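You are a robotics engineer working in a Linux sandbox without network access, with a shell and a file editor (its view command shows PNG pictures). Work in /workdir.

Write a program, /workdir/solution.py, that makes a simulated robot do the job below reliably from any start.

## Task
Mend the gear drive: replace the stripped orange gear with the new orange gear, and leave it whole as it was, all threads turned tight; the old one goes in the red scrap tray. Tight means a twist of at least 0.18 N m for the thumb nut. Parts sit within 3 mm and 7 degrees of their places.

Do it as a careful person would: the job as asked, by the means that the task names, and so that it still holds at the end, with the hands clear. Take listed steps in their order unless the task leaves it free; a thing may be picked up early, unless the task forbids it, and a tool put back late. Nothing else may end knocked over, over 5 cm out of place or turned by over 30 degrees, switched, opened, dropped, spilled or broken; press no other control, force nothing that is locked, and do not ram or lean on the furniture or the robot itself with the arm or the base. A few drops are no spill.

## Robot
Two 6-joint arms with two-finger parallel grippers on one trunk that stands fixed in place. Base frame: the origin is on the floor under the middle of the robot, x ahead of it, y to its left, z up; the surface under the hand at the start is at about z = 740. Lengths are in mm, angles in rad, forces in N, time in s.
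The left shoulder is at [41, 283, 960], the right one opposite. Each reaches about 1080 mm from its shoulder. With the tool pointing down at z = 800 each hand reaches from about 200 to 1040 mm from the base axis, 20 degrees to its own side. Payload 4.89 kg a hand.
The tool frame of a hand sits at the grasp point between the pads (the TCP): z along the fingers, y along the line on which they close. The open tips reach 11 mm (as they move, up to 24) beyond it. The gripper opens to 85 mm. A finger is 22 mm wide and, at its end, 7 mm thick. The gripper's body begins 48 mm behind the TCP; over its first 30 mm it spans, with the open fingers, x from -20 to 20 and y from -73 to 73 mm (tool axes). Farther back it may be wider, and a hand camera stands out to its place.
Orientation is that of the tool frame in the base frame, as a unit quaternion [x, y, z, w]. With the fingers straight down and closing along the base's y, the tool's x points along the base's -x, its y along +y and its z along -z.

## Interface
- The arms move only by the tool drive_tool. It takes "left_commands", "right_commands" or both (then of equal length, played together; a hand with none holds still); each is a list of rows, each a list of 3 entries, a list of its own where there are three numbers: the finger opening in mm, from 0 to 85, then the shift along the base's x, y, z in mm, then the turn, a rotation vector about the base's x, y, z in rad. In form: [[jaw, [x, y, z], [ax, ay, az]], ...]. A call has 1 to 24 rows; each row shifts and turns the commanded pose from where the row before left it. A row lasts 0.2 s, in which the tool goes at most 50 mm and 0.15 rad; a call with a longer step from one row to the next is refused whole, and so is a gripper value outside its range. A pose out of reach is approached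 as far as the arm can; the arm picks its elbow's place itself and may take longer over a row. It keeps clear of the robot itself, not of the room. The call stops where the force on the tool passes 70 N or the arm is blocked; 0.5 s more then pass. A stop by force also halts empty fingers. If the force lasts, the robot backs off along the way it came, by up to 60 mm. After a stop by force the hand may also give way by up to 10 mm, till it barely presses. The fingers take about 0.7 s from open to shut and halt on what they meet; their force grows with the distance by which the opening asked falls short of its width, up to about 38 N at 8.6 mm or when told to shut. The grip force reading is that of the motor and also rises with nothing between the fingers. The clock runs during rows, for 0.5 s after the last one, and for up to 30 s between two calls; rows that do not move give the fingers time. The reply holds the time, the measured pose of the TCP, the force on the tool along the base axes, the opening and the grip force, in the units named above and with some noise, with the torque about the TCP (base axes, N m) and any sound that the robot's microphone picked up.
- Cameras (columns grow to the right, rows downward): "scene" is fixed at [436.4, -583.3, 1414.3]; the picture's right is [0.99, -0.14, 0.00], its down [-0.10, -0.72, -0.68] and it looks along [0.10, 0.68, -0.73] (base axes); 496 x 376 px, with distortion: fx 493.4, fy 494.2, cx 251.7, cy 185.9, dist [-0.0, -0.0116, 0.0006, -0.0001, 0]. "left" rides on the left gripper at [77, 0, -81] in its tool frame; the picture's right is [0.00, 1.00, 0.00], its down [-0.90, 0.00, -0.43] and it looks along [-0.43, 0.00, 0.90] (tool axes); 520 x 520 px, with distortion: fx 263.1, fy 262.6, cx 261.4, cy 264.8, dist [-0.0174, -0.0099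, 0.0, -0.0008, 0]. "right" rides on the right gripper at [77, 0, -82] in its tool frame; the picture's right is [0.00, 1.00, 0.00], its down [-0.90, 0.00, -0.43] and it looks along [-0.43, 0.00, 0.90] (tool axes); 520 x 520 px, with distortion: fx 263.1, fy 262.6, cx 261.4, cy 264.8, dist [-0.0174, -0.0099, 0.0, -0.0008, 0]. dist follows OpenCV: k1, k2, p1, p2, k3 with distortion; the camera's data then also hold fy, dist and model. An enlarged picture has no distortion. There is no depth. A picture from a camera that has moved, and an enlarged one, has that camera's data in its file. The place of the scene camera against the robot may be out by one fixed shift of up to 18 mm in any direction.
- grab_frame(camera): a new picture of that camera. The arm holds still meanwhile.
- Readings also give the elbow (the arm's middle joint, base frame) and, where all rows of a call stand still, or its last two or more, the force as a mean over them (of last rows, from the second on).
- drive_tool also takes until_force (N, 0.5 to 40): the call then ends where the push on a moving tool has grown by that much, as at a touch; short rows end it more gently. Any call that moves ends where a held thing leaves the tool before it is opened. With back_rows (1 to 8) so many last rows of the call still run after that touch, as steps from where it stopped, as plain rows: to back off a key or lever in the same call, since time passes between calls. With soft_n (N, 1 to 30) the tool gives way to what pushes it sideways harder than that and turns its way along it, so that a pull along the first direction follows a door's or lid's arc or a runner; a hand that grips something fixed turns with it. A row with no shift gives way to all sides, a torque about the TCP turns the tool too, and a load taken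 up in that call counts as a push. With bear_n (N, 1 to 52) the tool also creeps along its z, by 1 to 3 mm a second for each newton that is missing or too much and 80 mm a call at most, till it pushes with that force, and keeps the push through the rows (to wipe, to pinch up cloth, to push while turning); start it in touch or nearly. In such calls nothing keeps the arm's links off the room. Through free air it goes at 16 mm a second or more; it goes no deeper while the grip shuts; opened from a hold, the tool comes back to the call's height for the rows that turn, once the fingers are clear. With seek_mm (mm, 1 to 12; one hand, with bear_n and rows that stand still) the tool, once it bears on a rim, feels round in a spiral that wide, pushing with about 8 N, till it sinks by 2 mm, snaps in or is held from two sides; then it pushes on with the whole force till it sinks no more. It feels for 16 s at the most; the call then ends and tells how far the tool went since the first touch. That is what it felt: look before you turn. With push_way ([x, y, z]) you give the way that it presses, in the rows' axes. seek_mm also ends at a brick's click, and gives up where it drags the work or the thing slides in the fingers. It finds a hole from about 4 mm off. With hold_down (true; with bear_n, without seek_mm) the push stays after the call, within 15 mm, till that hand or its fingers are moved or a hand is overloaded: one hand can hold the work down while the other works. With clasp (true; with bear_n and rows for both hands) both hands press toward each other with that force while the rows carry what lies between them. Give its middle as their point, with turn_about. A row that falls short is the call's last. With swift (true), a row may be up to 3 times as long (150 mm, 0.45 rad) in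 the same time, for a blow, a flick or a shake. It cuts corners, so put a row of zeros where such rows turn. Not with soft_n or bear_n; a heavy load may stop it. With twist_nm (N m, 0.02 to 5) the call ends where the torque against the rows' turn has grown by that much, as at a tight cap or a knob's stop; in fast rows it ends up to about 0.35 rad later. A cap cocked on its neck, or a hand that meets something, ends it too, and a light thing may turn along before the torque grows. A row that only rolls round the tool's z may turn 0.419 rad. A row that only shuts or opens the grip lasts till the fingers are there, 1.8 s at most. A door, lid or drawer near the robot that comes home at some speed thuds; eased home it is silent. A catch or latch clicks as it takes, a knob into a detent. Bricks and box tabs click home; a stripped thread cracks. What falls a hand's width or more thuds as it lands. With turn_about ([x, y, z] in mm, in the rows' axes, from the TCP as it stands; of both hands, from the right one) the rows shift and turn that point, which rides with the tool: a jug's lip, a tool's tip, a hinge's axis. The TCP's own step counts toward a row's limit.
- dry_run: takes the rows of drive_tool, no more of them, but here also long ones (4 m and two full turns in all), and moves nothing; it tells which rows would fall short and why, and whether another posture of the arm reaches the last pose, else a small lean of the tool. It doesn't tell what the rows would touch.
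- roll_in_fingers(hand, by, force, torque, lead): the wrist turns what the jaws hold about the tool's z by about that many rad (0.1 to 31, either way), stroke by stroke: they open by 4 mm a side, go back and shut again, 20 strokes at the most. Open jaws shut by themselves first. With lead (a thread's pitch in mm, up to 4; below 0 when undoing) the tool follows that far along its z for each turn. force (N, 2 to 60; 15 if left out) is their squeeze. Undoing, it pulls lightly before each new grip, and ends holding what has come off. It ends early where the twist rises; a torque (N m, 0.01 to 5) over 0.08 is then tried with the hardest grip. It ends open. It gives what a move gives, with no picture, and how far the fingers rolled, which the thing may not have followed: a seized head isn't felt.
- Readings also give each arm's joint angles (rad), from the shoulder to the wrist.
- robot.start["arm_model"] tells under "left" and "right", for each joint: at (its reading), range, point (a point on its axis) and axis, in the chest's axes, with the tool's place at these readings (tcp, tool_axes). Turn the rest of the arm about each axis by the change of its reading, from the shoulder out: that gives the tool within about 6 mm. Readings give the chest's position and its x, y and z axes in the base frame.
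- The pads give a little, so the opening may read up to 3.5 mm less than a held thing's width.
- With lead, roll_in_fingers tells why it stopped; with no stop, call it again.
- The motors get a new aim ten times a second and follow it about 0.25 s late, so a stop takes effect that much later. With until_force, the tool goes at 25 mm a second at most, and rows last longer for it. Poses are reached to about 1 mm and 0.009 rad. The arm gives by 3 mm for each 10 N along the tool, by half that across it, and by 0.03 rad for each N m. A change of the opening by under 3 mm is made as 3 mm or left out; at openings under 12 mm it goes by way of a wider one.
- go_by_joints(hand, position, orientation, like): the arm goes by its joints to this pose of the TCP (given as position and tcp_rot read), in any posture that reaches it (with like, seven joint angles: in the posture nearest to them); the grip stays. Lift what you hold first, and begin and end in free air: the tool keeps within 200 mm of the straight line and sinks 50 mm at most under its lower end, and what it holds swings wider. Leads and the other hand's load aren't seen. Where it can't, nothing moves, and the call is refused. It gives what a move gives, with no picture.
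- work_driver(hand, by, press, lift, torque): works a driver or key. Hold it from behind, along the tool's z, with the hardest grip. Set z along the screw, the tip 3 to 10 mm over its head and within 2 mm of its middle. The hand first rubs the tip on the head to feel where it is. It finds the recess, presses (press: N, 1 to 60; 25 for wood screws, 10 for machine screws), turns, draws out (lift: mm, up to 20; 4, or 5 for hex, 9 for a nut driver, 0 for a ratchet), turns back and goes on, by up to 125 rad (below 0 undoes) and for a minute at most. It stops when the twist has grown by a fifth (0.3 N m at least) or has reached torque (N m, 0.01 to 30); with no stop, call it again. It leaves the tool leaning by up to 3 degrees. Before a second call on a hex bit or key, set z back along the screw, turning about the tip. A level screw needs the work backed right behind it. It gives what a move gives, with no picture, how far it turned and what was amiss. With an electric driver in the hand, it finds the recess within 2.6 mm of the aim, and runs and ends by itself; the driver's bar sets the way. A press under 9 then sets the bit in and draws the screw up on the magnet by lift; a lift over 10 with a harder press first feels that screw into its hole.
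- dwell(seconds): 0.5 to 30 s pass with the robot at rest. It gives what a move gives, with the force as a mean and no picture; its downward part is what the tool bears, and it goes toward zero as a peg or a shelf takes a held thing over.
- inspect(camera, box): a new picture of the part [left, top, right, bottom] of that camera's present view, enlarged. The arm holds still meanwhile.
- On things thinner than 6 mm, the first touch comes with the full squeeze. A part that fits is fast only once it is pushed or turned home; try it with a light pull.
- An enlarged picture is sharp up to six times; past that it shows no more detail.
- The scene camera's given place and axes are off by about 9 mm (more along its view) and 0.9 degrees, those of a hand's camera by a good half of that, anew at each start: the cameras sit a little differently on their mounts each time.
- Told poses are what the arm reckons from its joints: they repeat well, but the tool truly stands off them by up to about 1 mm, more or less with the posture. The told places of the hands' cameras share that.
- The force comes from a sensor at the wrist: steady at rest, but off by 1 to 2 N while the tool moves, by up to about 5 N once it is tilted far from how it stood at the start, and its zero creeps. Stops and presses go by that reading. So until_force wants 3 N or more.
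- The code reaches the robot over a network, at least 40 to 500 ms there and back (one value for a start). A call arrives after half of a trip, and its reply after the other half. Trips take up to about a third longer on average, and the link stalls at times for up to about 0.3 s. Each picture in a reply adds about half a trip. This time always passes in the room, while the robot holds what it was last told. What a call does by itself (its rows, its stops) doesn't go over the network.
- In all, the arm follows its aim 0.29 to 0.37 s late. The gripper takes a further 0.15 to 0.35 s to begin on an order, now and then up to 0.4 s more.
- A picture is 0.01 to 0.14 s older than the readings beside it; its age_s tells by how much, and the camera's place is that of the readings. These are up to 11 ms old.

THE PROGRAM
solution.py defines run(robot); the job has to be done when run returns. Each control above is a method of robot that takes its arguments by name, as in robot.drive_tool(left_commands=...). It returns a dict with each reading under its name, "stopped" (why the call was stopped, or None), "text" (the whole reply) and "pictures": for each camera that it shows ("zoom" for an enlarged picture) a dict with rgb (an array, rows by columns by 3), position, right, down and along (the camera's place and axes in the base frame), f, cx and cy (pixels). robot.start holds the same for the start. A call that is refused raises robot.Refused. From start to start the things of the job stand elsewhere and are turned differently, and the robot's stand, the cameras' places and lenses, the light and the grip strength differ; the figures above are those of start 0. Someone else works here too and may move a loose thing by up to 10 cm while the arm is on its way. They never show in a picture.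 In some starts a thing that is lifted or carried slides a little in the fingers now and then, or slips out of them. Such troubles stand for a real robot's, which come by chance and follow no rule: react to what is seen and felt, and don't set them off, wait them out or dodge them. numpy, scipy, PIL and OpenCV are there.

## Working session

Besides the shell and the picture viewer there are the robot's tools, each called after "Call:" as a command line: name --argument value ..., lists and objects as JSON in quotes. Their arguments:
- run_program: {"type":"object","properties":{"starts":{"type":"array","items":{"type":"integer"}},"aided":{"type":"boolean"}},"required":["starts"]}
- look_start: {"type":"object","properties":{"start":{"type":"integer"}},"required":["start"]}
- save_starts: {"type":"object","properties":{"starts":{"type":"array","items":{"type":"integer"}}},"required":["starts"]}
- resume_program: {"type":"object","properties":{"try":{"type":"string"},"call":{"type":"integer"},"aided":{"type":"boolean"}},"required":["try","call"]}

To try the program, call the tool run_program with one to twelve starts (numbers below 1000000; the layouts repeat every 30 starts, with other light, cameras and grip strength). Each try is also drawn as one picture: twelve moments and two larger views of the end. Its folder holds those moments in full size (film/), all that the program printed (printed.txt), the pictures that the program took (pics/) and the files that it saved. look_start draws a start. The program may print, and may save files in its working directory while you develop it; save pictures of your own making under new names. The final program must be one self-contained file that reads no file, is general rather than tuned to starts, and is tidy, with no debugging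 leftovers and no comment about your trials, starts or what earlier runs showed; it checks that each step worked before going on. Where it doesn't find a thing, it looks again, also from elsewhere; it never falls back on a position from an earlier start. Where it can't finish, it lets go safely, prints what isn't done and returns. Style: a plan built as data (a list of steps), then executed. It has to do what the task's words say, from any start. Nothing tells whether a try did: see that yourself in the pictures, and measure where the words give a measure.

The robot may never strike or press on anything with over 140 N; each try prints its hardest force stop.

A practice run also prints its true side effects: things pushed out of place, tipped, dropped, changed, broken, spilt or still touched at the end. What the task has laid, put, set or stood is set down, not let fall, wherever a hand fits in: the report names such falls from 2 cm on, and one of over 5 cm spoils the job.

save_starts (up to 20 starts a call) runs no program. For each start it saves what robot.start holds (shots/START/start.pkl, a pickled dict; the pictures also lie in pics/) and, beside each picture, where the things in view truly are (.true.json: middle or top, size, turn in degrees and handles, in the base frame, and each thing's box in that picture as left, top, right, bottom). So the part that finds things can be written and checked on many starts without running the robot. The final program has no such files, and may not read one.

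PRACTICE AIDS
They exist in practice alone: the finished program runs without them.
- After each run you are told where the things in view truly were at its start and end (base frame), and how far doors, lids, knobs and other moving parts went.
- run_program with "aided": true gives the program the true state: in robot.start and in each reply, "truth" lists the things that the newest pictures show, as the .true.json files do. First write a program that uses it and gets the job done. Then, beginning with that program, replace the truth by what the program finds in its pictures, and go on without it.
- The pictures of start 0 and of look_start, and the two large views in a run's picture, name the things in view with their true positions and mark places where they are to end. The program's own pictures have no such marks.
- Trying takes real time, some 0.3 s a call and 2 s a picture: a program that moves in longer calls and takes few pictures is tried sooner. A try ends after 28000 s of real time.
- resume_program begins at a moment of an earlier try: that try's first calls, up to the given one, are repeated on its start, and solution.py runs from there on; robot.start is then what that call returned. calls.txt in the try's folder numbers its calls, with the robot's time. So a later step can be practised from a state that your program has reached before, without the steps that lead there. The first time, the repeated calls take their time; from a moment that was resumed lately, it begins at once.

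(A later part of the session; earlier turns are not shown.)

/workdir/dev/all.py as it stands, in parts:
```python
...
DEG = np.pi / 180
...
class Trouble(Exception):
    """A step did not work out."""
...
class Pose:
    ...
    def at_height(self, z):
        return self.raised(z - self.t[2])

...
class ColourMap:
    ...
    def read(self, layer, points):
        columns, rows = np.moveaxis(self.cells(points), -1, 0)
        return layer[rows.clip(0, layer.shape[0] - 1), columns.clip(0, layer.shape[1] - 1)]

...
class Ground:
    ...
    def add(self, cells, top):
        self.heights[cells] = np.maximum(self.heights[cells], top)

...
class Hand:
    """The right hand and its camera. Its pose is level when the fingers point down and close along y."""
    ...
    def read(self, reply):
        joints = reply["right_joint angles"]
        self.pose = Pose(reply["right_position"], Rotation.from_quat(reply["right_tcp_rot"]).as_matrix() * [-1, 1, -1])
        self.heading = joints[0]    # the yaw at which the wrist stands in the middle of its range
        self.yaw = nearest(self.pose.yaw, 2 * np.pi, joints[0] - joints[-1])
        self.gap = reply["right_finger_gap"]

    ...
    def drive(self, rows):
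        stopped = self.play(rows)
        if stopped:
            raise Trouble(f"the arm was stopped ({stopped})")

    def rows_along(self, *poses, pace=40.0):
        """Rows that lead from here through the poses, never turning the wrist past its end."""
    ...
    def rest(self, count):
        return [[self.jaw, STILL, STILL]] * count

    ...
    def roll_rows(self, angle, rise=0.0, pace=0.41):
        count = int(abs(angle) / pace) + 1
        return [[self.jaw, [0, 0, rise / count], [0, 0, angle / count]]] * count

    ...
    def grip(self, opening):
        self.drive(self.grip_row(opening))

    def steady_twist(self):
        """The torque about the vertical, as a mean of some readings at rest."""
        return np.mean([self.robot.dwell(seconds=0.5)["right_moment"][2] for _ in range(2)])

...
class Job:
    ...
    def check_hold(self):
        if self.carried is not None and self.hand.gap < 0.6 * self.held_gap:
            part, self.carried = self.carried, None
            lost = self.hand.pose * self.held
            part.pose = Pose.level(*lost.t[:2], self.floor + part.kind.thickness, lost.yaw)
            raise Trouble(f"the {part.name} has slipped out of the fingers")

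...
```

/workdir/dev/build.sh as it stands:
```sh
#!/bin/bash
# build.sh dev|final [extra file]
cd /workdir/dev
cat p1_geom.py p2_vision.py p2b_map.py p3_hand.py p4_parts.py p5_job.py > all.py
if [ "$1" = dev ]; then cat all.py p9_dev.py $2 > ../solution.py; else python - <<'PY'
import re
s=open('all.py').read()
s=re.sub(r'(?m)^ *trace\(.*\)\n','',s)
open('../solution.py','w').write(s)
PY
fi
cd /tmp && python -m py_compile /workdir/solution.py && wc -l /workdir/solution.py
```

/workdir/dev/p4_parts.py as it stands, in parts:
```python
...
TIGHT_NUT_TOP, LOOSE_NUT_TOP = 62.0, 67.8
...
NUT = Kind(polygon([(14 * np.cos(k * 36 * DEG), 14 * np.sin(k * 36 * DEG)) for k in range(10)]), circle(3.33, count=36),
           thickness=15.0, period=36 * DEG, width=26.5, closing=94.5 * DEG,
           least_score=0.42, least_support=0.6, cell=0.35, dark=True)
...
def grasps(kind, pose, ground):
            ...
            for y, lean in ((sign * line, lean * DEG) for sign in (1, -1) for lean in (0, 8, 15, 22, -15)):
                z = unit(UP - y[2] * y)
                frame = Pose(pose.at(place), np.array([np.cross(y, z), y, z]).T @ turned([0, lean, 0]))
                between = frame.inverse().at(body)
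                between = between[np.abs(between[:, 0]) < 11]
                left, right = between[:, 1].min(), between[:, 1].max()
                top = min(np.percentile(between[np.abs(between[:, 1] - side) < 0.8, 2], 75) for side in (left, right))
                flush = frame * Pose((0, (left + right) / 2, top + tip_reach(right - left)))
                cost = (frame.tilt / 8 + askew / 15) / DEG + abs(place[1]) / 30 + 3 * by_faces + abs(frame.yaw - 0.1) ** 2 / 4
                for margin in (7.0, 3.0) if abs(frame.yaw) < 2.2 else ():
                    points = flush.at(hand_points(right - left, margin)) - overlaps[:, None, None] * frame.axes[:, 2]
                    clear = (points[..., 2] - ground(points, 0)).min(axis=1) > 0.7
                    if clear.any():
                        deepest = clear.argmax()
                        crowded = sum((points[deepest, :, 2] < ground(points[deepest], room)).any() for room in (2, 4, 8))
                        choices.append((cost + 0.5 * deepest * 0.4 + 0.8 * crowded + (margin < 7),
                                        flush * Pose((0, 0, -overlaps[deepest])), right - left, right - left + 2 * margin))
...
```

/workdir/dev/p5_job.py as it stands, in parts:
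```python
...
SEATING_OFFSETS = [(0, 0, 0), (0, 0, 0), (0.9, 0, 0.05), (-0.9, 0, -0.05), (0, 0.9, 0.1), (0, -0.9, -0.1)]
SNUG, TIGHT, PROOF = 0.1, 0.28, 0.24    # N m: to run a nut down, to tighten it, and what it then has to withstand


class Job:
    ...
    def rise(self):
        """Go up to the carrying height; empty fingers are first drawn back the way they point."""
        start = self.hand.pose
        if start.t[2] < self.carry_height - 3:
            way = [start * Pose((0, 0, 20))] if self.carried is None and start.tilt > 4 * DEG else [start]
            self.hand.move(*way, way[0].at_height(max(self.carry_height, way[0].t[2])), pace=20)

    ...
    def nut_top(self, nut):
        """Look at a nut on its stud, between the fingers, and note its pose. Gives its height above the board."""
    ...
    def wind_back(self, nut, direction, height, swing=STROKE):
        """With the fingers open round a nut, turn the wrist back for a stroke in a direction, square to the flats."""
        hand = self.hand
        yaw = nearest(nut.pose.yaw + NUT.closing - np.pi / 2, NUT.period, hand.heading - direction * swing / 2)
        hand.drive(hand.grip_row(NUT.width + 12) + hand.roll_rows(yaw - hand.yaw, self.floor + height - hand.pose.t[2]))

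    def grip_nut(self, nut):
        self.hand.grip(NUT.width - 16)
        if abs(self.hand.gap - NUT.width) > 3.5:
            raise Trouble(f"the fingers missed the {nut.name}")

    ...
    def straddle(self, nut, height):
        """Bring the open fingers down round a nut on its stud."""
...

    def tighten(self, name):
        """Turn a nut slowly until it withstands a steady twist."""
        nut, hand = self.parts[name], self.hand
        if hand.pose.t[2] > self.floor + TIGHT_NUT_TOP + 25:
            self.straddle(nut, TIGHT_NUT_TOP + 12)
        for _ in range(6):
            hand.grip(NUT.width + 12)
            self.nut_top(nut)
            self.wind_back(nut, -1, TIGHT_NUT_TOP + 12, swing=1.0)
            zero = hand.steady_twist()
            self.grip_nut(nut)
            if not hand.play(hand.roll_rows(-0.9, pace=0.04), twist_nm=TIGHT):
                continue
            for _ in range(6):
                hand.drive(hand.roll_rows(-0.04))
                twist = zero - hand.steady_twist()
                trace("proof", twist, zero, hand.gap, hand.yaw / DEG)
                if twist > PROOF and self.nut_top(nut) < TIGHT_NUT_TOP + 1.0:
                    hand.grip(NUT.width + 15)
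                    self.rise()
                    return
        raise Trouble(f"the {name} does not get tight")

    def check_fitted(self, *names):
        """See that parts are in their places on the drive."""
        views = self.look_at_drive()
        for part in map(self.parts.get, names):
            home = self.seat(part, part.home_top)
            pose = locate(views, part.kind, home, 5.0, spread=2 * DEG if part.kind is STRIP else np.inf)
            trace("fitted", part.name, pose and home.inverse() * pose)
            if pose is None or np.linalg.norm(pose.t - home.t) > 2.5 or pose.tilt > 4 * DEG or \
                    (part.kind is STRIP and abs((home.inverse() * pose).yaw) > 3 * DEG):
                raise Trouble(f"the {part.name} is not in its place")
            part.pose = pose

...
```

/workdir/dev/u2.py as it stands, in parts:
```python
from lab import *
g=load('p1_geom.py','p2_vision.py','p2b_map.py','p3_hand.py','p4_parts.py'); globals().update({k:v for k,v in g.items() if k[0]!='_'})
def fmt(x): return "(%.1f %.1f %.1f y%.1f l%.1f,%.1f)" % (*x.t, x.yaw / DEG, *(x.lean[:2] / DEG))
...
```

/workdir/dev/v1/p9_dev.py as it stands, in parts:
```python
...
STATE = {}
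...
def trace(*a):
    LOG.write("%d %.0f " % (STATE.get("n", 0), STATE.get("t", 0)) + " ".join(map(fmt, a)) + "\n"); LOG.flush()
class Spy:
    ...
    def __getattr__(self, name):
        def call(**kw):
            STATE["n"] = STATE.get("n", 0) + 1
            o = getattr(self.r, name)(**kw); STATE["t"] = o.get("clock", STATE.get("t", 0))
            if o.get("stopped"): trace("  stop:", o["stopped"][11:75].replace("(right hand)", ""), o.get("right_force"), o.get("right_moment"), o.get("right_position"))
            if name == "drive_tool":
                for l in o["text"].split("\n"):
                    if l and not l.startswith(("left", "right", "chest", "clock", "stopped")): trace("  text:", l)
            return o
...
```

```bash
cd /workdir/dev; python - <<'E'
s=open('p5_job.py').read()
a=s.index('    def tighten(self, name):'); b=s.index('    def check_fitted(')
s=s[:a]+'''    def tighten(self, name):
        """Turn a nut in small steps until it withstands a steady twist; the fingers take a fresh grip now and then."""
        nut, hand = self.parts[name], self.hand
        if hand.pose.t[2] > self.floor + TIGHT_NUT_TOP + 25:
            self.straddle(nut, TIGHT_NUT_TOP + 12)
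        for wanted, steps in TIGHTENING:
            hand.grip(NUT.width + 12)
            self.nut_top(nut)
            self.wind_back(nut, -1, TIGHT_NUT_TOP + 12, swing=1.0)
            zero = hand.steady_twist()
            self.grip_nut(nut)
            for _ in range(steps):
                hand.drive(hand.roll_rows(-0.07))
                twist = hand.steady_twist() - zero
                trace("proof", twist, zero, hand.gap, hand.yaw / DEG, STATE.get("grip"))
                if twist > wanted and self.nut_top(nut) < TIGHT_NUT_TOP + 1.0:
                    hand.grip(NUT.width + 15)
                    self.rise()
                    return
        raise Trouble(f"the {name} does not get tight")

'''+s[b:]
s=s.replace('''SNUG, TIGHT, PROOF = 0.1, 0.28, 0.24    # N m: to run a nut down, to tighten it, and what it then has to withstand
''','''SNUG = 0.1              # N m, at which a nut counts as run down
# For each grip on a nut: the twist to reach in N m, and the most steps. A weak grip may not give the full margin over 0.18.
TIGHTENING = [(0.25, 12), (0.25, 8), (0.25, 6), (0.23, 6), (0.21, 6)]
''')
open('p5_job.py','w').write(s)
s=open('p4_parts.py').read()
s=s.replace("abs(place[1]) / 30","abs(place[1]) / 12")
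open('p4_parts.py','w').write(s)
s=open('p9_dev.py').read()
s=s.replace('''STATE["t"] = o.get("clock", STATE.get("t", 0))''','''STATE["t"] = o.get("clock", STATE.get("t", 0)); STATE["grip"] = o.get("right_grip_force", STATE.get("grip")); STATE["last"] = o''')
open('p9_dev.py','w').write(s)
E
cat /workdir/shots/0/pics/*scene*.true.json 2>/dev/null | head -40; ls /workdir/shots | head -3; ls /workdir/shots/0 /workdir/shots/0/pics
```

```text
{"time_s": 0.0, "things": [{"name": "small green gear", "centre": [540.0, -13.0, 782.0], "size": [42.0, 42.0, 9.0], "yaw": -70.0, "tilt": 0, "foot_top_z": [778.0, 787.0], "box": [261, 195, 284, 213]}, {"name": "new orange gear", "centre": [563.0, -246.0, 752.0], "size": [55.0, 55.0, 9.0], "yaw": -132.0, "tilt": 0, "foot_top_z": [748.0, 757.0], "box": [296, 316, 334, 354]}, {"name": "large blue gear", "centre": [540.0, -107.0, 782.0], "size": [58.0, 59.0, 9.0], "yaw": -90.0, "tilt": 0, "foot_top_z": [778.0, 787.0], "box": [265, 234, 301, 264]}, {"name": "wooden strip", "centre": [540.0, -60.0, 792.0], "size": [212.0, 20.0, 5.0], "yaw": -90.0, "tilt": 0, "foot_top_z": [790.0, 795.0], "box": [263, 183, 296, 277]}, {"name": "thumb nut", "centre": [540.0, 32.0, 802.0], "size": [28.0, 28.0, 15.0], "yaw": -90.0, "tilt": 0, "foot_top_z": [795.0, 810.0], "box": [261, 170, 276, 185]}, {"name": "thumb nut", "centre": [540.0, -152.0, 802.0], "size": [28.0, 28.0, 15.0], "yaw": -90.0, "tilt": 0, "foot_top_z": [795.0, 810.0], "box": [279, 253, 298, 273]}, {"name": "stripped orange gear", "centre": [540.0, -56.0, 782.0], "size": [55.0, 55.0, 9.0], "yaw": -90.0, "tilt": 0, "foot_top_z": [778.0, 787.0], "box": [261, 210, 293, 237]}, {"name": "red scrap tray", "top": [545.0, 175.0, 752.0], "size": [100.0, 90.0], "yaw": -90.0}, {"name": "red scrap tray",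 "centre": [545.0, 175.0, 760.0], "size": [110.0, 100.0, 24.0], "yaw": -90.0, "tilt": 0, "foot_top_z": [748.0, 772.0], "box": [232, 135, 287, 166]}, {"name": "drive base", "centre": [540.0, -60.0, 777.0], "size": [216.0, 84.0, 59.0], "yaw": -90.0, "tilt": 0, "foot_top_z": [748.0, 807.0], "box": [244, 175, 315, 295]}, {"name": "black work board", "centre": [505.0, -60.0, 747.0], "size": [680.0, 300.0, 14.0], "yaw": -90.0, "tilt": 0, "foot_top_z": [740.0, 754.0], "box": [165, 119, 391, 378]}, {"name": "gear drive leaflet", "centre": [828.0, 41.0, 873.0], "size": [420.0, 193.0, 265.0], "yaw": -84.0, "tilt": 0, "foot_top_z": [740.0, 1005.0], "box": [329, -3, 505, 283]}, {"name": "yellow painting t-shirt", "centre": [705.0, 471.0, 775.0], "corners": [[605.0, 499.0, 746.0], [642.0, 369.0, 748.0], [790.0, 433.0, 750.0], [773.0, 580.0, 744.0]], "top_z": 867.0, "own_corners": [[710.0, 552.0, 742.0], [728.0, 476.0, 741.0], [607.0, 455.0, 741.0], [778.0, 532.0, 743.0]], "lies_open": 0.17, "neck": [652.0, 379.0, 742.0]}]}0
1
10
/workdir/shots/0:
pics
start.pkl

/workdir/shots/0/pics:
000_left.json
000_left.png
000_left.true.json
000_right.json
000_right.png
000_right.true.json
000_scene.json
000_scene.png
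000_scene.true.json
```

```bash
cd /workdir/dev; cat > x_drop.py <<'E'


# ---- development only: injected drops
DROP = {"p": 0.45, "plan": None, "seen": {}}
_pick_up, _travel = Job.pick_up, Job.travel
def pick_up(self, part):
    _pick_up(self, part)
    if "rng" not in DROP:
        DROP["rng"] = np.random.default_rng(int(self.robot.start["pictures"]["right"]["rgb"].astype(np.int64).sum()))
        DROP["done"] = set()
    key = (part.name, STATE.get("step"))
    if key not in DROP["done"]:
        DROP["done"].add(key)
        if DROP["rng"].random() < DROP["p"]:
            DROP["plan"] = DROP["rng"].choice([0.02, 0.2, 0.4, 0.6, 0.8, 0.98])
def travel(self, pose, rest=0):
    if self.carried is not None and DROP["plan"] is not None:
        self.rise()
        rows = self.hand.rows_along(pose.at_height(max(pose.t[2], self.carry_height)))
        k = min(int(DROP["plan"] * len(rows)), len(rows) - 1)
        rows = rows + self.hand.rest(8)
        for j in range(k, k + 4):
            rows[j] = [min(85.0, self.hand.gap + 10), *rows[j][1:]]
        trace("INJECT", self.carried.name, DROP["plan"], self.hand.pose, pose)
        DROP["plan"] = None
        self.hand.drive(rows + self.hand.rest(2))
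        self.check_hold()
    _travel(self, pose, rest)
Job.pick_up, Job.travel = pick_up, travel
_trace = trace
def trace(*a):
    if a[0] == "step": STATE["step"] = a[1]
    _trace(*a)
_picture = Hand.picture
def picture(self, box):
    view = _picture(self, box)
    for t in STATE["last"].get("truth", {}).get("things", []) if isinstance(STATE["last"].get("truth"), dict) else STATE["last"].get("truth", []):
        if any(w in t["name"] for w in ("orange", "nut", "strip", "base")) and "centre" in t:
            old = DROP["seen"].setdefault(t["name"], [])
            now = np.array([*t["centre"], t.get("tilt", 0) / 2])
            if self.gap > 80 and not any(np.abs(now - o).max() < 3 for o in old[-2 if "nut" in t["name"] else -1:]):
                old.append(now)
                trace("   TRUE", t["name"], t["centre"], "yaw", t["yaw"], "tilt", t.get("tilt"))
    return view
Hand.picture = picture
E
./build.sh dev x_drop.py
```

```text
1589 /workdir/solution.py
```

Call:
run_program --starts '[60,61,62,63,64,65,66,67]' --aided true

```text
start 60: the program ran to its end; ended at 909 s after 528 calls; force stops 0; side effects: none; picture: runs/019_start60/film.png
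truly, at the start (base frame, mm): small green gear middle [540.0, -13.0, 782.0], turned -70.0 degrees; new orange gear middle [563.0, -246.0, 752.0], turned -132.0 degrees; large blue gear middle [540.0, -107.0, 782.0], turned -90.0 degrees; wooden strip middle [540.0, -60.0, 792.0], turned -90.0 degrees; thumb nut middle [540.0, 32.0, 802.0], turned -90.0 degrees; thumb nut middle [540.0, -152.0, 802.0], turned -90.0 degrees; stripped orange gear middle [540.0, -56.0, 782.0], turned -90.0 degrees; red scrap tray top [545.0, 175.0, 752.0], turned -90.0 degrees; yellow painting t-shirt middle [705.0, 471.0, 775.0], its own corners (two of the hem, then the upper outer ends) [[710.0, 552.0, 742.0], [728.0, 476.0, 741.0], [607.0, 455.0, 741.0], [778.0, 532.0, 743.0]], the middle of its top edge [652.0, 379.0, 742.0], 17% lying open; red scrap tray middle [545.0, 175.0, 760.0], turned -90.0 degrees; drive base middle [540.0, -60.0, 777.0], turned -90.0 degrees; gear drive leaflet middle [828.0, 41.0, 873.0], turned -84.0 degrees; black work board middle [505.0, -60.0, 747.0], turned -90.0 degrees
truly, at the end (base frame, mm): small green gear middle [541.0, -13.0, 783.0], turned -69.0 degrees; new orange gear middle [563.0, -246.0, 752.0], turned -132.0 degrees; large blue gear middle [541.0, -106.0, 782.0], turned -90.0 degrees; wooden strip middle [452.0, -61.0, 750.0], turned -90.0 degrees; thumb nut middle [462.0, 73.0, 755.0], turned -101.0 degrees; thumb nut middle [491.0, -217.0, 755.0], turned -95.0 degrees; stripped orange gear middle [546.0, -34.0, 790.0], turned -90.0 degrees; red scrap tray top [545.0, 175.0, 752.0], turned -90.0 degrees; drive base middle [541.0, -60.0, 777.0], turned -90.0 degrees; black work board middle [505.0, -60.0, 747.0], turned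 -90.0 degrees; red scrap tray middle [545.0, 175.0, 760.0], turned -90.0 degrees
356 Trouble while trying to lay the second nut aside: the second nut has slipped out of the fingers
391 Trouble while trying to lay the strip aside: the strip has slipped out of the fingers
432 Trouble while trying to put the stripped gear in the scrap tray: the old gear has slipped out of the fingers
524 Trouble while trying to put the stripped gear in the scrap tray: the fingers missed the old gear
656 Trouble while trying to put the stripped gear in the scrap tray: the arm was stopped (stopped in row 1 (right hand): the held thing left the tool; the commanded pose is now the measured one)
747 Trouble while trying to put the stripped gear in the scrap tray: the fingers missed the old gear
810 Trouble while trying to put the stripped gear in the scrap tray: the fingers missed the old gear
900 Trouble while trying to put the stripped gear in the scrap tray: the fingers missed the old gear
908 Not done: put the stripped gear in the scrap tray; put the new gear on its peg; put the strip back; put the second nut on its stud; screw the second nut down; tighten the second nut; put the first nut on its stud; screw the first nut down; tighten the first nut; check that the drive is whole; check that the stripped gear lies in the tray; draw the hand clear

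start 61: the program ran to its end; ended at 631 s after 421 calls; force stops 0; side effects: none; picture: runs/019_start61/film.png
truly, at the start (base frame, mm): small green gear middle [490.0, -63.0, 782.0], turned -70.0 degrees; new orange gear middle [550.0, -287.0, 752.0], turned 28.0 degrees; large blue gear middle [490.0, -156.0, 782.0], turned -90.0 degrees; wooden strip middle [490.0, -110.0, 792.0], turned -90.0 degrees; thumb nut middle [490.0, -18.0, 802.0], turned -90.0 degrees; thumb nut middle [490.0, -202.0, 802.0], turned -90.0 degrees; stripped orange gear middle [490.0, -105.0, 782.0], turned -90.0 degrees; red scrap tray top [495.0, 125.0, 752.0], turned -90.0 degrees; red scrap tray middle [495.0, 125.0, 760.0], turned -90.0 degrees; gear drive leaflet middle [785.0, -50.0, 873.0], turned -76.0 degrees; folded red t-shirt middle [660.0, -653.0, 771.0], turned -89.0 degrees; folded blue t-shirt middle [669.0, -648.0, 750.0], turned -91.0 degrees; yellow painting t-shirt middle [655.0, 421.0, 775.0], its own corners (two of the hem, then the upper outer ends) [[659.0, 502.0, 742.0], [678.0, 426.0, 741.0], [557.0, 405.0, 741.0], [728.0, 482.0, 743.0]], the middle of its top edge [602.0, 329.0, 742.0], 17% lying open; drive base middle [490.0, -110.0, 777.0], turned -90.0 degrees; black work board middle [455.0, -110.0, 747.0], turned -90.0 degrees
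truly, at the end (base frame, mm): small green gear middle [490.0, -63.0, 782.0], turned -70.0 degrees; new orange gear middle [489.0, -281.0, 752.0], turned 28.0 degrees; large blue gear middle [490.0, -156.0, 782.0], turned -90.0 degrees; wooden strip middle [435.0, -109.0, 755.0], turned -90.0 degrees; thumb nut middle [411.0, 23.0, 755.0], turned -22.0 degrees; thumb nut middle [381.0, -244.0, 755.0], turned 141.0 degrees; stripped orange gear middle [490.0, -105.0, 782.0], turned -90.0 degrees; red scrap tray top [495.0, 125.0, 752.0], turned -90.0 degrees; drive base middle [490.0, -110.0, 777.0], turned -90.0 degrees; black work board middle [455.0, -110.0, 747.0], turned -90.0 degrees; red scrap tray middle [495.0, 125.0, 760.0], turned -90.0 degrees
216 Trouble while trying to lay the first nut aside: the first nut has slipped out of the fingers
380 Trouble while trying to lay the strip aside: the strip has slipped out of the fingers
432 Trouble while trying to lay the strip aside: the fingers cannot get at the strip
480 Trouble while trying to lay the strip aside: the fingers cannot get at the strip
529 Trouble while trying to lay the strip aside: the fingers cannot get at the strip
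576 Trouble while trying to lay the strip aside: the fingers cannot get at the strip
624 Trouble while trying to lay the strip aside: the fingers cannot get at the strip
631 Not done: lay the strip aside; put the stripped gear in the scrap tray; put the new gear on its peg; put the strip back; put the second nut on its stud; screw the second nut down; tighten the second nut; put the first nut on its stud; screw the first nut down; tighten the first nut; check that the drive is whole; check that the stripped gear lies in the tray; draw the hand clear

start 62: the program ran to its end; ended at 598 s after 344 calls; force stops 0; side effects: none; picture: runs/019_start62/film.png
truly, at the start (base frame, mm): small green gear middle [540.0, -13.0, 782.0], turned -70.0 degrees; new orange gear middle [588.0, -239.0, 752.0], turned -151.0 degrees; large blue gear middle [540.0, -107.0, 782.0], turned -90.0 degrees; wooden strip middle [540.0, -60.0, 792.0], turned -90.0 degrees; thumb nut middle [540.0, 32.0, 802.0], turned -90.0 degrees; thumb nut middle [540.0, -152.0, 802.0], turned -90.0 degrees; stripped orange gear middle [540.0, -56.0, 782.0], turned -90.0 degrees; red scrap tray top [545.0, 175.0, 752.0], turned -90.0 degrees; drive base middle [540.0, -60.0, 777.0], turned -90.0 degrees; red scrap tray middle [545.0, 175.0, 760.0], turned -90.0 degrees; yellow painting t-shirt middle [705.0, 471.0, 775.0], its own corners (two of the hem, then the upper outer ends) [[710.0, 552.0, 742.0], [728.0, 476.0, 741.0], [607.0, 455.0, 741.0], [778.0, 532.0, 743.0]], the middle of its top edge [652.0, 379.0, 742.0], 17% lying open; black work board middle [505.0, -60.0, 747.0], turned -90.0 degrees; gear drive leaflet middle [831.0, -21.0, 873.0], turned -94.0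 degrees
truly, at the end (base frame, mm): small green gear middle [540.0, -14.0, 782.0], turned -70.0 degrees; new orange gear middle [540.0, -222.0, 752.0], turned -149.0 degrees; large blue gear middle [540.0, -107.0, 782.0], turned -90.0 degrees; wooden strip middle [540.0, -60.0, 792.0], turned -90.0 degrees; thumb nut middle [488.0, 89.0, 755.0], turned 126.0 degrees; thumb nut middle [468.0, -204.0, 755.0], turned -95.0 degrees; stripped orange gear middle [540.0, -56.0, 782.0], turned -90.0 degrees; red scrap tray top [545.0, 175.0, 752.0], turned -90.0 degrees; drive base middle [540.0, -60.0, 777.0], turned -90.0 degrees; black work board middle [505.0, -60.0, 747.0], turned -90.0 degrees; red scrap tray middle [545.0, 175.0, 760.0], turned -90.0 degrees; gear drive leaflet middle [831.0, -21.0, 873.0], turned -94.0 degrees
364 Trouble while trying to lay the second nut aside: the second nut has slipped out of the fingers
463 Trouble while trying to lay the strip aside: the fingers missed the strip
490 Trouble while trying to lay the strip aside: the fingers missed the strip
514 Trouble while trying to lay the strip aside: the fingers missed the strip
537 Trouble while trying to lay the strip aside: the fingers missed the strip
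565 Trouble while trying to lay the strip aside: the fingers missed the strip
589 Trouble while trying to lay the strip aside: the fingers missed the strip
597 Not done: lay the strip aside; put the stripped gear in the scrap tray; put the new gear on its peg; put the strip back; put the second nut on its stud; screw the second nut down; tighten the second nut; put the first nut on its stud; screw the first nut down; tighten the first nut; check that the drive is whole; check that the stripped gear lies in the tray; draw the hand clear

start 63: the program ran to its end; ended at 764 s after 507 calls; force stops 0; side effects: none; picture: runs/019_start63/film.png
truly, at the start (base frame, mm): small green gear middle [490.0, 37.0, 782.0], turned -70.0 degrees; new orange gear middle [551.0, -199.0, 752.0], turned 134.0 degrees; large blue gear middle [490.0, -57.0, 782.0], turned -90.0 degrees; wooden strip middle [490.0, -10.0, 792.0], turned -90.0 degrees; thumb nut middle [490.0, 82.0, 802.0], turned -90.0 degrees; thumb nut middle [490.0, -102.0, 802.0], turned -90.0 degrees; stripped orange gear middle [490.0, -6.0, 782.0], turned -90.0 degrees; red scrap tray top [495.0, 225.0, 752.0], turned -90.0 degrees; yellow painting t-shirt middle [655.0, 521.0, 775.0], its own corners (two of the hem, then the upper outer ends) [[660.0, 602.0, 742.0], [678.0, 526.0, 741.0], [557.0, 505.0, 741.0], [728.0, 582.0, 743.0]], the middle of its top edge [602.0, 429.0, 742.0], 17% lying open; drive base middle [490.0, -10.0, 777.0], turned -90.0 degrees; gear drive leaflet middle [784.0, 77.0, 873.0], turned -92.0 degrees; black work board middle [455.0, -10.0, 747.0], turned -90.0 degrees; red scrap tray middle [495.0, 225.0, 760.0], turned -90.0 degrees; folded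 red t-shirt middle [660.0, -553.0, 771.0], turned -89.0 degrees; folded blue t-shirt middle [668.0, -548.0, 750.0], turned -91.0 degrees
truly, at the end (base frame, mm): small green gear middle [490.0, 37.0, 782.0], turned -74.0 degrees; new orange gear middle [490.0, -5.0, 782.0], turned -116.0 degrees; large blue gear middle [490.0, -56.0, 782.0], turned -97.0 degrees; wooden strip middle [490.0, -10.0, 792.0], turned -90.0 degrees; thumb nut middle [491.0, 83.0, 802.0], turned 23.0 degrees; thumb nut middle [483.0, -179.0, 755.0], turned -23.0 degrees; stripped orange gear middle [496.0, 224.0, 756.0], turned 180.0 degrees; red scrap tray top [495.0, 225.0, 752.0], turned -90.0 degrees; drive base middle [490.0, -10.0, 777.0], turned -90.0 degrees; black work board middle [455.0, -10.0, 747.0], turned -90.0 degrees; red scrap tray middle [495.0, 225.0, 760.0], turned -90.0 degrees; yellow painting t-shirt middle [655.0, 521.0, 775.0], its own corners (two of the hem, then the upper outer ends) [[660.0, 602.0, 742.0], [678.0, 526.0, 741.0], [557.0, 505.0, 741.0], [728.0, 582.0, 743.0]], the middle of its top edge [602.0, 429.0, 742.0], 17% lying open; gear drive leaflet middle [784.0, 77.0, 873.0], turned -92.0 degrees
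450 Trouble while trying to put the strip back: the strip has slipped out of the fingers
542 Trouble while trying to put the strip back: the strip does not go on as it is held
607 Trouble while trying to put the second nut on its stud: the second nut has slipped out of the fingers
738 Trouble while trying to screw the second nut down: the second nut cannot be made out on its stud
744 Trouble while trying to screw the second nut down: the second nut is not on its stud
748 Trouble while trying to screw the second nut down: the second nut is not on its stud
752 Trouble while trying to screw the second nut down: the second nut is not on its stud
755 Trouble while trying to screw the second nut down: the second nut is not on its stud
759 Trouble while trying to screw the second nut down: the second nut is not on its stud
764 Not done: screw the second nut down; tighten the second nut; put the first nut on its stud; screw the first nut down; tighten the first nut; check that the drive is whole; check that the stripped gear lies in the tray; draw the hand clear

start 64: the program ran to its end; ended at 1393 s after 893 calls; force stops 0; side effects: none; picture: runs/019_start64/film.png
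truly, at the start (base frame, mm): small green gear middle [540.0, 37.0, 782.0], turned -70.0 degrees; new orange gear middle [439.0, -82.0, 752.0], turned 83.0 degrees; large blue gear middle [540.0, -57.0, 782.0], turned -90.0 degrees; wooden strip middle [540.0, -10.0, 792.0], turned -90.0 degrees; thumb nut middle [540.0, 82.0, 802.0], turned -90.0 degrees; thumb nut middle [540.0, -102.0, 802.0], turned -90.0 degrees; stripped orange gear middle [540.0, -6.0, 782.0], turned -90.0 degrees; red scrap tray top [545.0, 225.0, 752.0], turned -90.0 degrees; drive base middle [540.0, -10.0, 777.0], turned -90.0 degrees; red scrap tray middle [545.0, 225.0, 760.0], turned -90.0 degrees; black work board middle [505.0, -10.0, 747.0], turned -90.0 degrees; gear drive leaflet middle [837.0, 12.0, 873.0], turned -76.0 degrees; yellow painting t-shirt middle [705.0, 521.0, 775.0], its own corners (two of the hem, then the upper outer ends) [[710.0, 602.0, 742.0], [728.0, 526.0, 741.0], [607.0, 505.0, 741.0], [778.0, 582.0, 743.0]], the middle of its top edge [652.0, 429.0, 742.0], 17% lying open
truly, at the end (base frame, mm): small green gear middle [539.0, 37.0, 782.0], turned -70.0 degrees; new orange gear middle [439.0, -82.0, 752.0], turned 83.0 degrees; large blue gear middle [539.0, -56.0, 782.0], turned -90.0 degrees; wooden strip middle [402.0, 103.0, 750.0], turned -90.0 degrees; thumb nut middle [446.0, 70.0, 755.0], turned -2.0 degrees; thumb nut middle [554.0, -232.0, 755.0], turned 124.0 degrees; stripped orange gear middle [588.0, 181.0, 776.0], turned -165.0 degrees; red scrap tray top [545.0, 225.0, 752.0], turned -90.0 degrees; drive base middle [539.0, -9.0, 777.0], turned -90.0 degrees; black work board middle [505.0, -10.0, 747.0], turned -90.0 degrees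; red scrap tray middle [545.0, 225.0, 760.0], turned -90.0 degrees
195 Trouble while trying to lay the first nut aside: the first nut has slipped out of the fingers
377 Trouble while trying to lay the second nut aside: the second nut has slipped out of the fingers
451 Trouble while trying to lay the strip aside: the strip has slipped out of the fingers
575 Trouble while trying to put the stripped gear in the scrap tray: the old gear has slipped out of the fingers
630 Trouble while trying to put the stripped gear in the scrap tray: the fingers missed the old gear
825 Trouble while trying to put the stripped gear in the scrap tray: the fingers missed the old gear
976 Trouble while trying to put the stripped gear in the scrap tray: the fingers missed the old gear
1136 Trouble while trying to put the stripped gear in the scrap tray: the fingers missed the old gear
1384 Trouble while trying to put the stripped gear in the scrap tray: the fingers missed the old gear
1392 Not done: put the stripped gear in the scrap tray; put the new gear on its peg; put the strip back; put the second nut on its stud; screw the second nut down; tighten the second nut; put the first nut on its stud; screw the first nut down; tighten the first nut; check that the drive is whole; check that the stripped gear lies in the tray; draw the hand clear

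start 65: the program ran to its end; ended at 1010 s after 585 calls; force stops 0; side effects: none; picture: runs/019_start65/film.png
truly, at the start (base frame, mm): small green gear middle [490.0, -63.0, 782.0], turned -70.0 degrees; new orange gear middle [373.0, -110.0, 752.0], turned 60.0 degrees; large blue gear middle [490.0, -156.0, 782.0], turned -90.0 degrees; wooden strip middle [490.0, -110.0, 792.0], turned -90.0 degrees; thumb nut middle [490.0, -18.0, 802.0], turned -90.0 degrees; thumb nut middle [490.0, -202.0, 802.0], turned -90.0 degrees; stripped orange gear middle [490.0, -105.0, 782.0], turned -90.0 degrees; red scrap tray top [495.0, 125.0, 752.0], turned -90.0 degrees; red scrap tray middle [495.0, 125.0, 760.0], turned -90.0 degrees; gear drive leaflet middle [773.0, -47.0, 873.0], turned -80.0 degrees; drive base middle [490.0, -110.0, 777.0], turned -90.0 degrees; black work board middle [455.0, -110.0, 747.0], turned -90.0 degrees; yellow painting t-shirt middle [655.0, 421.0, 775.0], its own corners (two of the hem, then the upper outer ends) [[659.0, 502.0, 742.0], [678.0, 426.0, 741.0], [557.0, 405.0, 741.0], [728.0, 482.0, 743.0]], the middle of its top edge [602.0, 329.0, 742.0], 17% lying open
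truly, at the end (base frame, mm): small green gear middle [491.0, -64.0, 782.0], turned -71.0 degrees; new orange gear middle [490.0, -105.0, 782.0], turned 150.0 degrees; large blue gear middle [490.0, -156.0, 782.0], turned -91.0 degrees; wooden strip middle [491.0, -110.0, 792.0], turned -90.0 degrees; thumb nut middle [491.0, -17.0, 802.0], turned -101.0 degrees; thumb nut middle [489.0, -201.0, 802.0], turned -134.0 degrees; stripped orange gear middle [497.0, 124.0, 756.0], turned 180.0 degrees; red scrap tray top [495.0, 125.0, 752.0], turned -90.0 degrees; red scrap tray middle [495.0, 125.0, 760.0], turned -90.0 degrees; drive base middle [490.0, -109.0, 777.0], turned -90.0 degrees; black work board middle [455.0, -110.0, 747.0], turned -90.0 degrees; gear drive leaflet middle [773.0, -47.0, 873.0], turned -80.0 degrees
344 Trouble while trying to lay the second nut aside: the second nut has slipped out of the fingers
527 Trouble while trying to put the strip back: the strip has slipped out of the fingers
1010 The drive is mended and the stripped gear lies in the scrap tray.

start 66: the program ran to its end; ended at 749 s after 497 calls; force stops 0; side effects: none; picture: runs/019_start66/film.png
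truly, at the start (base frame, mm): small green gear middle [440.0, 37.0, 782.0], turned -70.0 degrees; new orange gear middle [383.0, -225.0, 752.0], turned -56.0 degrees; large blue gear middle [440.0, -57.0, 782.0], turned -90.0 degrees; wooden strip middle [440.0, -10.0, 792.0], turned -90.0 degrees; thumb nut middle [440.0, 82.0, 802.0], turned -90.0 degrees; thumb nut middle [440.0, -102.0, 802.0], turned -90.0 degrees; stripped orange gear middle [440.0, -6.0, 782.0], turned -90.0 degrees; red scrap tray top [445.0, 225.0, 752.0], turned -90.0 degrees; red scrap tray middle [445.0, 225.0, 760.0], turned -90.0 degrees; drive base middle [440.0, -10.0, 777.0], turned -90.0 degrees; gear drive leaflet middle [739.0, 43.0, 873.0], turned -92.0 degrees; black work board middle [405.0, -10.0, 747.0], turned -90.0 degrees; yellow painting t-shirt middle [605.0, 521.0, 775.0], its own corners (two of the hem, then the upper outer ends) [[610.0, 602.0, 742.0], [628.0, 526.0, 741.0], [507.0, 505.0, 741.0], [678.0, 582.0, 743.0]], the middle of its top edge [552.0, 429.0, 742.0], 17% lying open
truly, at the end (base frame, mm): small green gear middle [441.0, 37.0, 782.0], turned -61.0 degrees; new orange gear middle [383.0, -225.0, 752.0], turned -56.0 degrees; large blue gear middle [441.0, -57.0, 782.0], turned -90.0 degrees; wooden strip middle [345.0, -55.0, 750.0], turned -90.0 degrees; thumb nut middle [352.0, 82.0, 755.0], turned -125.0 degrees; thumb nut middle [441.0, -175.0, 755.0], turned -95.0 degrees; stripped orange gear middle [454.0, -1.0, 782.0], turned -94.0 degrees; red scrap tray top [445.0, 225.0, 752.0], turned -90.0 degrees; drive base middle [441.0, -9.0, 777.0], turned -90.0 degrees; black work board middle [405.0, -10.0, 747.0], turned -90.0 degrees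; yellow painting t-shirt middle [605.0, 521.0, 775.0], its own corners (two of the hem, then the upper outer ends) [[610.0, 602.0, 742.0], [628.0, 526.0, 741.0], [507.0, 505.0, 741.0], [678.0, 582.0, 743.0]], the middle of its top edge [552.0, 429.0, 742.0], 17% lying open; red scrap tray middle [445.0, 225.0, 760.0], turned -90.0 degrees
381 Trouble while trying to put the stripped gear in the scrap tray: the old gear has slipped out of the fingers
460 Trouble while trying to put the stripped gear in the scrap tray: the fingers missed the old gear
517 Trouble while trying to put the stripped gear in the scrap tray: the fingers missed the old gear
575 Trouble while trying to put the stripped gear in the scrap tray: the fingers missed the old gear
627 Trouble while trying to put the stripped gear in the scrap tray: the fingers missed the old gear
741 Trouble while trying to put the stripped gear in the scrap tray: the fingers missed the old gear
748 Not done: put the stripped gear in the scrap tray; put the new gear on its peg; put the strip back; put the second nut on its stud; screw the second nut down; tighten the second nut; put the first nut on its stud; screw the first nut down; tighten the first nut; check that the drive is whole; check that the stripped gear lies in the tray; draw the hand clear

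start 67: the program ran to its end; ended at 562 s after 373 calls; force stops 0; side effects: none; picture: runs/019_start67/film.png
truly, at the start (base frame, mm): small green gear middle [440.0, -63.0, 782.0], turned -70.0 degrees; new orange gear middle [395.0, -296.0, 752.0], turned 139.0 degrees; large blue gear middle [440.0, -157.0, 782.0], turned -90.0 degrees; wooden strip middle [440.0, -110.0, 792.0], turned -90.0 degrees; thumb nut middle [440.0, -18.0, 802.0], turned -90.0 degrees; thumb nut middle [440.0, -202.0, 802.0], turned -90.0 degrees; stripped orange gear middle [440.0, -106.0, 782.0], turned -90.0 degrees; red scrap tray top [445.0, 125.0, 752.0], turned -90.0 degrees; red scrap tray middle [445.0, 125.0, 760.0], turned -90.0 degrees; folded red t-shirt middle [610.0, -653.0, 771.0], turned -89.0 degrees; yellow painting t-shirt middle [605.0, 421.0, 775.0], its own corners (two of the hem, then the upper outer ends) [[610.0, 502.0, 742.0], [628.0, 426.0, 741.0], [507.0, 405.0, 741.0], [678.0, 482.0, 743.0]], the middle of its top edge [552.0, 329.0, 742.0], 17% lying open; gear drive leaflet middle [706.0, -29.0, 873.0], turned -92.0 degrees; folded blue t-shirt middle [618.0, -648.0, 750.0], turned -91.0 degrees; drive base middle [440.0, -110.0, 777.0], turned -90.0 degrees
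truly, at the end (base frame, mm): small green gear middle [439.0, -67.0, 787.0], turned -75.0 degrees; new orange gear middle [408.0, -291.0, 752.0], turned 129.0 degrees; large blue gear middle [431.0, -159.0, 789.0], turned -123.0 degrees; wooden strip middle [344.0, -109.0, 750.0], turned -90.0 degrees; thumb nut middle [365.0, 29.0, 755.0], turned -95.0 degrees; thumb nut middle [467.0, -272.0, 755.0], turned -22.0 degrees; stripped orange gear middle [445.0, 124.0, 756.0], turned 180.0 degrees; red scrap tray top [445.0, 125.0, 752.0], turned -90.0 degrees; drive base middle [434.0, -113.0, 783.0], turned -95.0 degrees; black work board middle [405.0, -110.0, 747.0], turned -90.0 degrees; yellow painting t-shirt middle [605.0, 421.0, 775.0], its own corners (two of the hem, then the upper outer ends) [[610.0, 502.0, 742.0], [628.0, 426.0, 741.0], [507.0, 405.0, 741.0], [678.0, 482.0, 743.0]], the middle of its top edge [552.0, 329.0, 742.0], 17% lying open
430 Trouble while trying to put the new gear on its peg: the new gear has slipped out of the fingers
469 Trouble while trying to put the new gear on its peg: the drive cannot be made out
507 Trouble while trying to put the new gear on its peg: the drive cannot be made out
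520 Trouble while trying to put the new gear on its peg: the drive cannot be made out
533 Trouble while trying to put the new gear on its peg: the drive cannot be made out
547 Trouble while trying to put the new gear on its peg: the drive cannot be made out
561 Not done: put the new gear on its peg; put the strip back; put the second nut on its stud; screw the second nut down; tighten the second nut; put the first nut on its stud; screw the first nut down; tighten the first nut; check that the drive is whole; check that the stripped gear lies in the tray; draw the hand clear
```

```bash
cd /workdir/runs; cat > /workdir/dev/tr.sh <<'E'
#!/bin/bash
# tr.sh run from to : compact trace
awk -v a=$2 -v b=$3 '$1>=a && $1<=b' /workdir/runs/$1/trace.txt | grep -v -E "^[0-9]+ [0-9]+ (drive gear|nut |survey)" | sed 's/the force on the tool changed by as much as/force/; s/Trouble while trying to/T:/; s/   TRUE/TRUE/' | cut -c1-${4:-170}
E
chmod +x /workdir/dev/tr.sh; /workdir/dev/tr.sh 019_start67 225 330; /workdir/dev/tr.sh 019_start62 165 275
```

```text
225 387 locate old 0.53 0.69 (445.2 124.8 839.8 y-90.1 l0.1,0.1)
225 387 held old gear (-0.0 0.3 -9.6 y-89.8 l-0.1,0.1) 54.70
227 394   stop: row 7 : force  [-0.5, 0.0, 1.2] [-0.02, -0.05, 0.01] [445.2, 124.1, 772.3]
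228 395 set down old gear True 0.02
232 400 TRUE stripped orange gear [445.0, 124.0, 756.0] yaw 180.00 tilt 0
232 400 locate old 0.59 0.70 (445.2 124.3 760.5 y-90.2 l-0.0,0.2)
232 400 looks 0.00 0.36
234 402 tray (445.1 124.3 771.9 y90.0 l0.0,0.0)
234 402 step put the new gear on its peg
236 405 locate new 0.87 0.98 (394.7 -295.7 757.0 y-10.6 l0.0,0.2)
236 405 looks 0.00 0.02
245 422 grasp new gear (394.8 -295.7 769.4 y4.4 l0.0,0.0) (394.9 -295.2 770.0 y4.5 l0.2,0.0) 53.09 53.60
247 426 INJECT new gear 0.98 (394.6 -295.1 850.5 y4.5 l0.2,0.0) (460.1 -109.7 859.9 y0.0 l0.0,0.0)
248 431 !! T: put the new gear on its peg: the new gear has slipped out of the fingers
249 432 step put the new gear on its peg
251 434 TRUE new orange gear [474.0, -125.0, 761.0] yaw 163.00 tilt 0
251 434 locate new 0.62 0.86 (474.4 -125.2 765.0 y-16.6 l0.0,-0.2)
251 434 looks 0.00 0.12
262 453 grasp new gear (479.3 -122.6 781.1 y28.4 l-7.1,13.2) (479.3 -122.9 781.1 y28.3 l-7.2,13.4) 53.10 53.60
280 469 !! T: put the new gear on its peg: the drive cannot be made out
281 471 step put the new gear on its peg
285 472 drive (434.2 -112.9 747.9 y-4.4 l0.0,-0.0) 0.42
288 478 locate new 0.76 0.96 (434.7 -109.7 812.2 y26.5 l-0.1,0.3)
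288 478 held new gear (-1.6 0.2 -16.0 y-45.0 l0.5,-15.1) 53.60
294 488 settled (436.5 -103.4 821.9 y71.3 l-14.4,4.4) (436.4 -103.3 801.9 y71.5 l-14.4,4.3)
295 490   stop: row 11 : force [0.0, 0.9, 2.0] [-0.05, 0.02, 0.02] [436.4, -103.3, 807.4]
296 490 locate new 0.79 0.95 (434.6 -108.8 792.8 y26.4 l0.2,-0.1)
296 490 held new gear (-1.6 0.3 -15.9 y-44.9 l0.5,-15.2) 53.60
296 490 proud new gear 5.52 (436.4 -103.3 807.4 y71.3 l-14.4,4.4) (436.4 -103.3 801.9 y71.5 l-14.4,4.3)
302 498 drive (436.8 -114.6 747.9 y-4.2 l0.0,0.0) 0.30
314 507 drive (436.5 -114.7 747.9 y-4.0 l0.0,-0.0) 0.33
314 507 !! T: put the new gear on its peg: the drive cannot be made out
315 509 step put the new gear on its peg
319 511 drive (436.6 -114.2 747.8 y-4.0 l-0.0,-0.0) 0.38
166 290 locate nut 0.78 0.94 (539.6 31.6 821.3 y0.4 l-0.1,0.1)
170 300 locate nut 0.79 0.88 (539.3 31.6 822.0 y-71.7 l0.1,0.2)
174 309 locate nut 0.76 0.88 (539.2 31.6 822.9 y-143.9 l-0.1,0.3)
178 318 locate nut 0.82 0.94 (539.3 31.9 823.8 y143.9 l0.1,0.0)
182 328 locate nut 0.71 0.85 (539.3 31.6 824.4 y71.7 l0.1,-0.0)
186 337 locate nut 0.83 0.93 (539.5 31.7 824.5 y-0.5 l-0.0,-0.2)
188 339 locate nut 0.79 0.96 (539.5 31.7 823.5 y-0.8 l-0.0,-0.1)
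189 341 step lay the second nut aside
192 347 TRUE thumb nut [540.0, 32.0, 808.0] yaw -91.00 tilt 0
194 351 locate nut 0.80 0.89 (539.9 31.6 823.5 y-0.7 l0.1,-0.0)
194 351 looks 1.00 0.56
199 358 grasp second nut (539.9 31.6 835.0 y3.7 l0.0,0.0) (540.1 31.9 835.1 y3.8 l-0.2,-0.2) 27.11 28.10
201 360 INJECT second nut 0.60 (540.0 31.7 858.9 y3.8 l-0.2,-0.2) (461.7 75.8 782.1 y0.0 l-0.2,-0.2)
202 364 !! T: lay the second nut aside: the second nut has slipped out of the fingers
203 366 step lay the second nut aside
205 368 TRUE thumb nut [488.0, 89.0, 755.0] yaw 126.00 tilt 180
205 368 TRUE thumb nut [468.0, -204.0, 755.0] yaw -95.00 tilt 0
207 372 locate nut 0.34 0.30 (481.2 87.8 770.7 y5.9 l-0.1,-0.5)
218 376 search second nut 0.70 (487.7 87.4 770.5 y-2.6 l0.0,0.0)
220 383 locate nut 0.49 0.56 (488.1 88.6 766.8 y0.3 l-0.0,-0.1)
220 383 search second nut 0.42 (506.6 -72.9 770.5 y-2.6 l0.0,0.0)
222 388 locate nut 0.34 0.29 (506.3 -72.4 768.0 y2.1 l-0.2,-0.9)
230 398 hunt second nut (461.8 75.5 770.5 y-4.4 l0.0,0.0) 0.66 (487.9 88.6 769.6 y143.6 l-0.5,-1.8)
238 413 tumbled second nut 0.69 0.44 (488.1 88.7 770.5 y144.6 l0.5,-0.4)
246 425 hunt second nut (487.7 87.4 770.5 y-2.6 l0.0,0.0) 0.68 (487.8 88.4 768.5 y-142.9 l0.6,-5.5)
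254 441 tumbled second nut 0.69 0.46 (488.3 88.6 769.8 y-143.8 l0.1,0.5)
254 441 looks 1.00 0.41
254 441 step lay the strip aside
259 449 locate strip 0.76 0.86 (540.1 -60.5 802.2 y0.1 l-0.1,-0.6)
259 449 looks 0.00 0.20
265 462 grasp strip (539.9 -60.5 820.0 y90.1 l0.0,-0.0) (539.7 -60.9 819.6 y90.3 l-0.1,-0.1) 20.00 0.00
266 463 !! T: lay the strip aside: the fingers missed the strip
269 468 step lay the strip aside
274 475 locate strip 0.72 0.85 (539.6 -60.4 802.5 y0.1 l-0.1,-0.6)
274 475 looks 0.00 0.20
```

```bash
cd /workdir/runs; /workdir/dev/tr.sh 019_start62 0 60 | head -40; /workdir/dev/tr.sh 019_start61 0 60 | head -30
```

```text
0 0 step move the left hand out of the way
3 8 step find the new gear
5 9 TRUE new orange gear [588.0, -239.0, 752.0] yaw -151.00 tilt 0
5 9 TRUE wooden strip [540.0, -60.0, 792.0] yaw -90.00 tilt 0
5 9 TRUE thumb nut [540.0, 32.0, 802.0] yaw -90.00 tilt 0
5 9 TRUE thumb nut [540.0, -152.0, 802.0] yaw -90.00 tilt 0
5 9 TRUE stripped orange gear [540.0, -56.0, 782.0] yaw -90.00 tilt 0
5 9 TRUE drive base [540.0, -60.0, 777.0] yaw -90.00 tilt 0
16 13 search new gear 0.72 (591.4 -243.6 757.0 y-1.7 l0.0,0.0)
18 20 locate new 0.88 0.97 (592.9 -242.0 753.6 y-1.8 l-0.6,0.1)
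18 20 looks 0.00 0.02
18 20 step feel the height of the board
22 30   stop: row 6 : force  [0.2, 0.4, 0.7] [-0.05, 0.05, 0.0] [520.4, -238.5, 780.4]
27 39   stop: row 8 : force  [0.0, 0.5, 0.6] [-0.07, -0.02, -0.01] [523.1, -268.4, 779.0]
27 39 floor 755.52
28 41 step calibrate the hand's camera
30 43 TRUE new orange gear [540.0, -222.0, 752.0] yaw -149.00 tilt 0
30 43 locate new 0.15 0.19 (610.9 -243.3 760.8 y-14.3 l-0.5,-0.8)
41 49 search new gear 0.62 (541.8 -224.1 764.5 y1.7 l0.0,0.0)
43 55 locate new 0.84 0.97 (544.8 -225.2 753.6 y0.3 l-0.5,0.1)
43 55 looks 0.00 0.02
45 59 locate new 0.87 0.95 (545.5 -226.5 754.5 y0.3 l-0.5,0.2)
47 62 locate new 0.89 0.96 (545.6 -225.6 752.8 y0.3 l-0.5,0.0)
49 65 locate new 0.86 0.98 (544.7 -225.0 754.0 y0.3 l-0.5,-0.1)
51 70 locate new 0.87 0.99 (542.1 -217.3 753.4 y0.3 l0.1,-0.4)
53 75 locate new 0.86 0.97 (544.9 -225.2 753.4 y0.3 l-0.5,0.1)
55 79 locate new 0.87 0.98 (537.0 -226.9 753.6 y0.2 l-0.0,0.5)
55 79 calibrated (540.2 -222.6 764.5 y0.6 l-0.0,0.0) 0.88 MOUNT [0.47838926738281784, 1.2764937478365244, -12.578518489933762, 0.004318521118644949, 0.0103749949434523, -
55 79 step measure the drive
0 0 step move the left hand out of the way
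3 7 step find the new gear
5 10 TRUE new orange gear [550.0, -287.0, 752.0] yaw 28.00 tilt 0
5 10 TRUE wooden strip [490.0, -110.0, 792.0] yaw -90.00 tilt 0
5 10 TRUE thumb nut [490.0, -18.0, 802.0] yaw -90.00 tilt 0
5 10 TRUE thumb nut [490.0, -202.0, 802.0] yaw -90.00 tilt 0
5 10 TRUE stripped orange gear [490.0, -105.0, 782.0] yaw -90.00 tilt 0
5 10 TRUE drive base [490.0, -110.0, 777.0] yaw -90.00 tilt 0
16 13 search new gear 0.65 (546.2 -288.9 757.0 y-1.7 l0.0,0.0)
18 18 locate new 0.85 0.98 (544.9 -284.9 764.0 y-2.9 l-0.0,0.1)
18 18 looks 0.00 0.02
18 18 step feel the height of the board
22 28   stop: row 6 : force  [1.2, 0.1, 1.4] [-0.02, 0.13, 0.02] [472.8, -279.1, 780.4]
27 37   stop: row 7 : force  [0.8, -0.5, 1.6] [0.07, 0.07, 0.01] [476.1, -308.9, 780.6]
32 48   stop: row 14 : force [0.5, -0.3, 1.1] [0.01, 0.02, 0.02] [489.2, -339.5, 771.7]
32 48 floor 748.19
33 50 step calibrate the hand's camera
35 51 TRUE new orange gear [489.0, -281.0, 752.0] yaw 28.00 tilt 0
35 51 locate new 0.17 0.19 (534.6 -275.5 748.5 y-1.4 l-2.0,0.1)
46 56 search new gear 0.67 (484.3 -282.9 757.2 y-1.7 l0.0,0.0)
48 61 locate new 0.78 0.98 (484.1 -280.0 763.9 y-2.3 l-0.0,0.1)
48 61 looks 0.00 0.02
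50 65 locate new 0.87 0.95 (484.0 -279.9 764.1 y-2.3 l-0.0,0.2)
52 68 locate new 0.89 0.96 (484.8 -279.9 763.9 y-2.3 l-0.0,0.0)
54 71 locate new 0.87 0.99 (483.3 -279.9 763.6 y-2.3 l0.0,-0.0)
56 75 locate new 0.92 0.99 (488.3 -286.9 763.9 y-2.3 l-0.0,-0.0)
58 80 locate new 0.87 0.99 (484.1 -280.0 763.9 y-2.3 l-0.0,0.1)
60 84 locate new 0.86 0.99 (491.4 -276.8 764.2 y-2.3 l0.1,0.1)
60 84 calibrated (489.2 -281.5 757.2 y-1.8 l0.0,0.0) 0.86 MOUNT [-2.144360240046844, 1.7690335970545001, 8.161708243084584, -4.694780537976464e-05, 0.0036515972301183444,
60 84 step measure the drive
```

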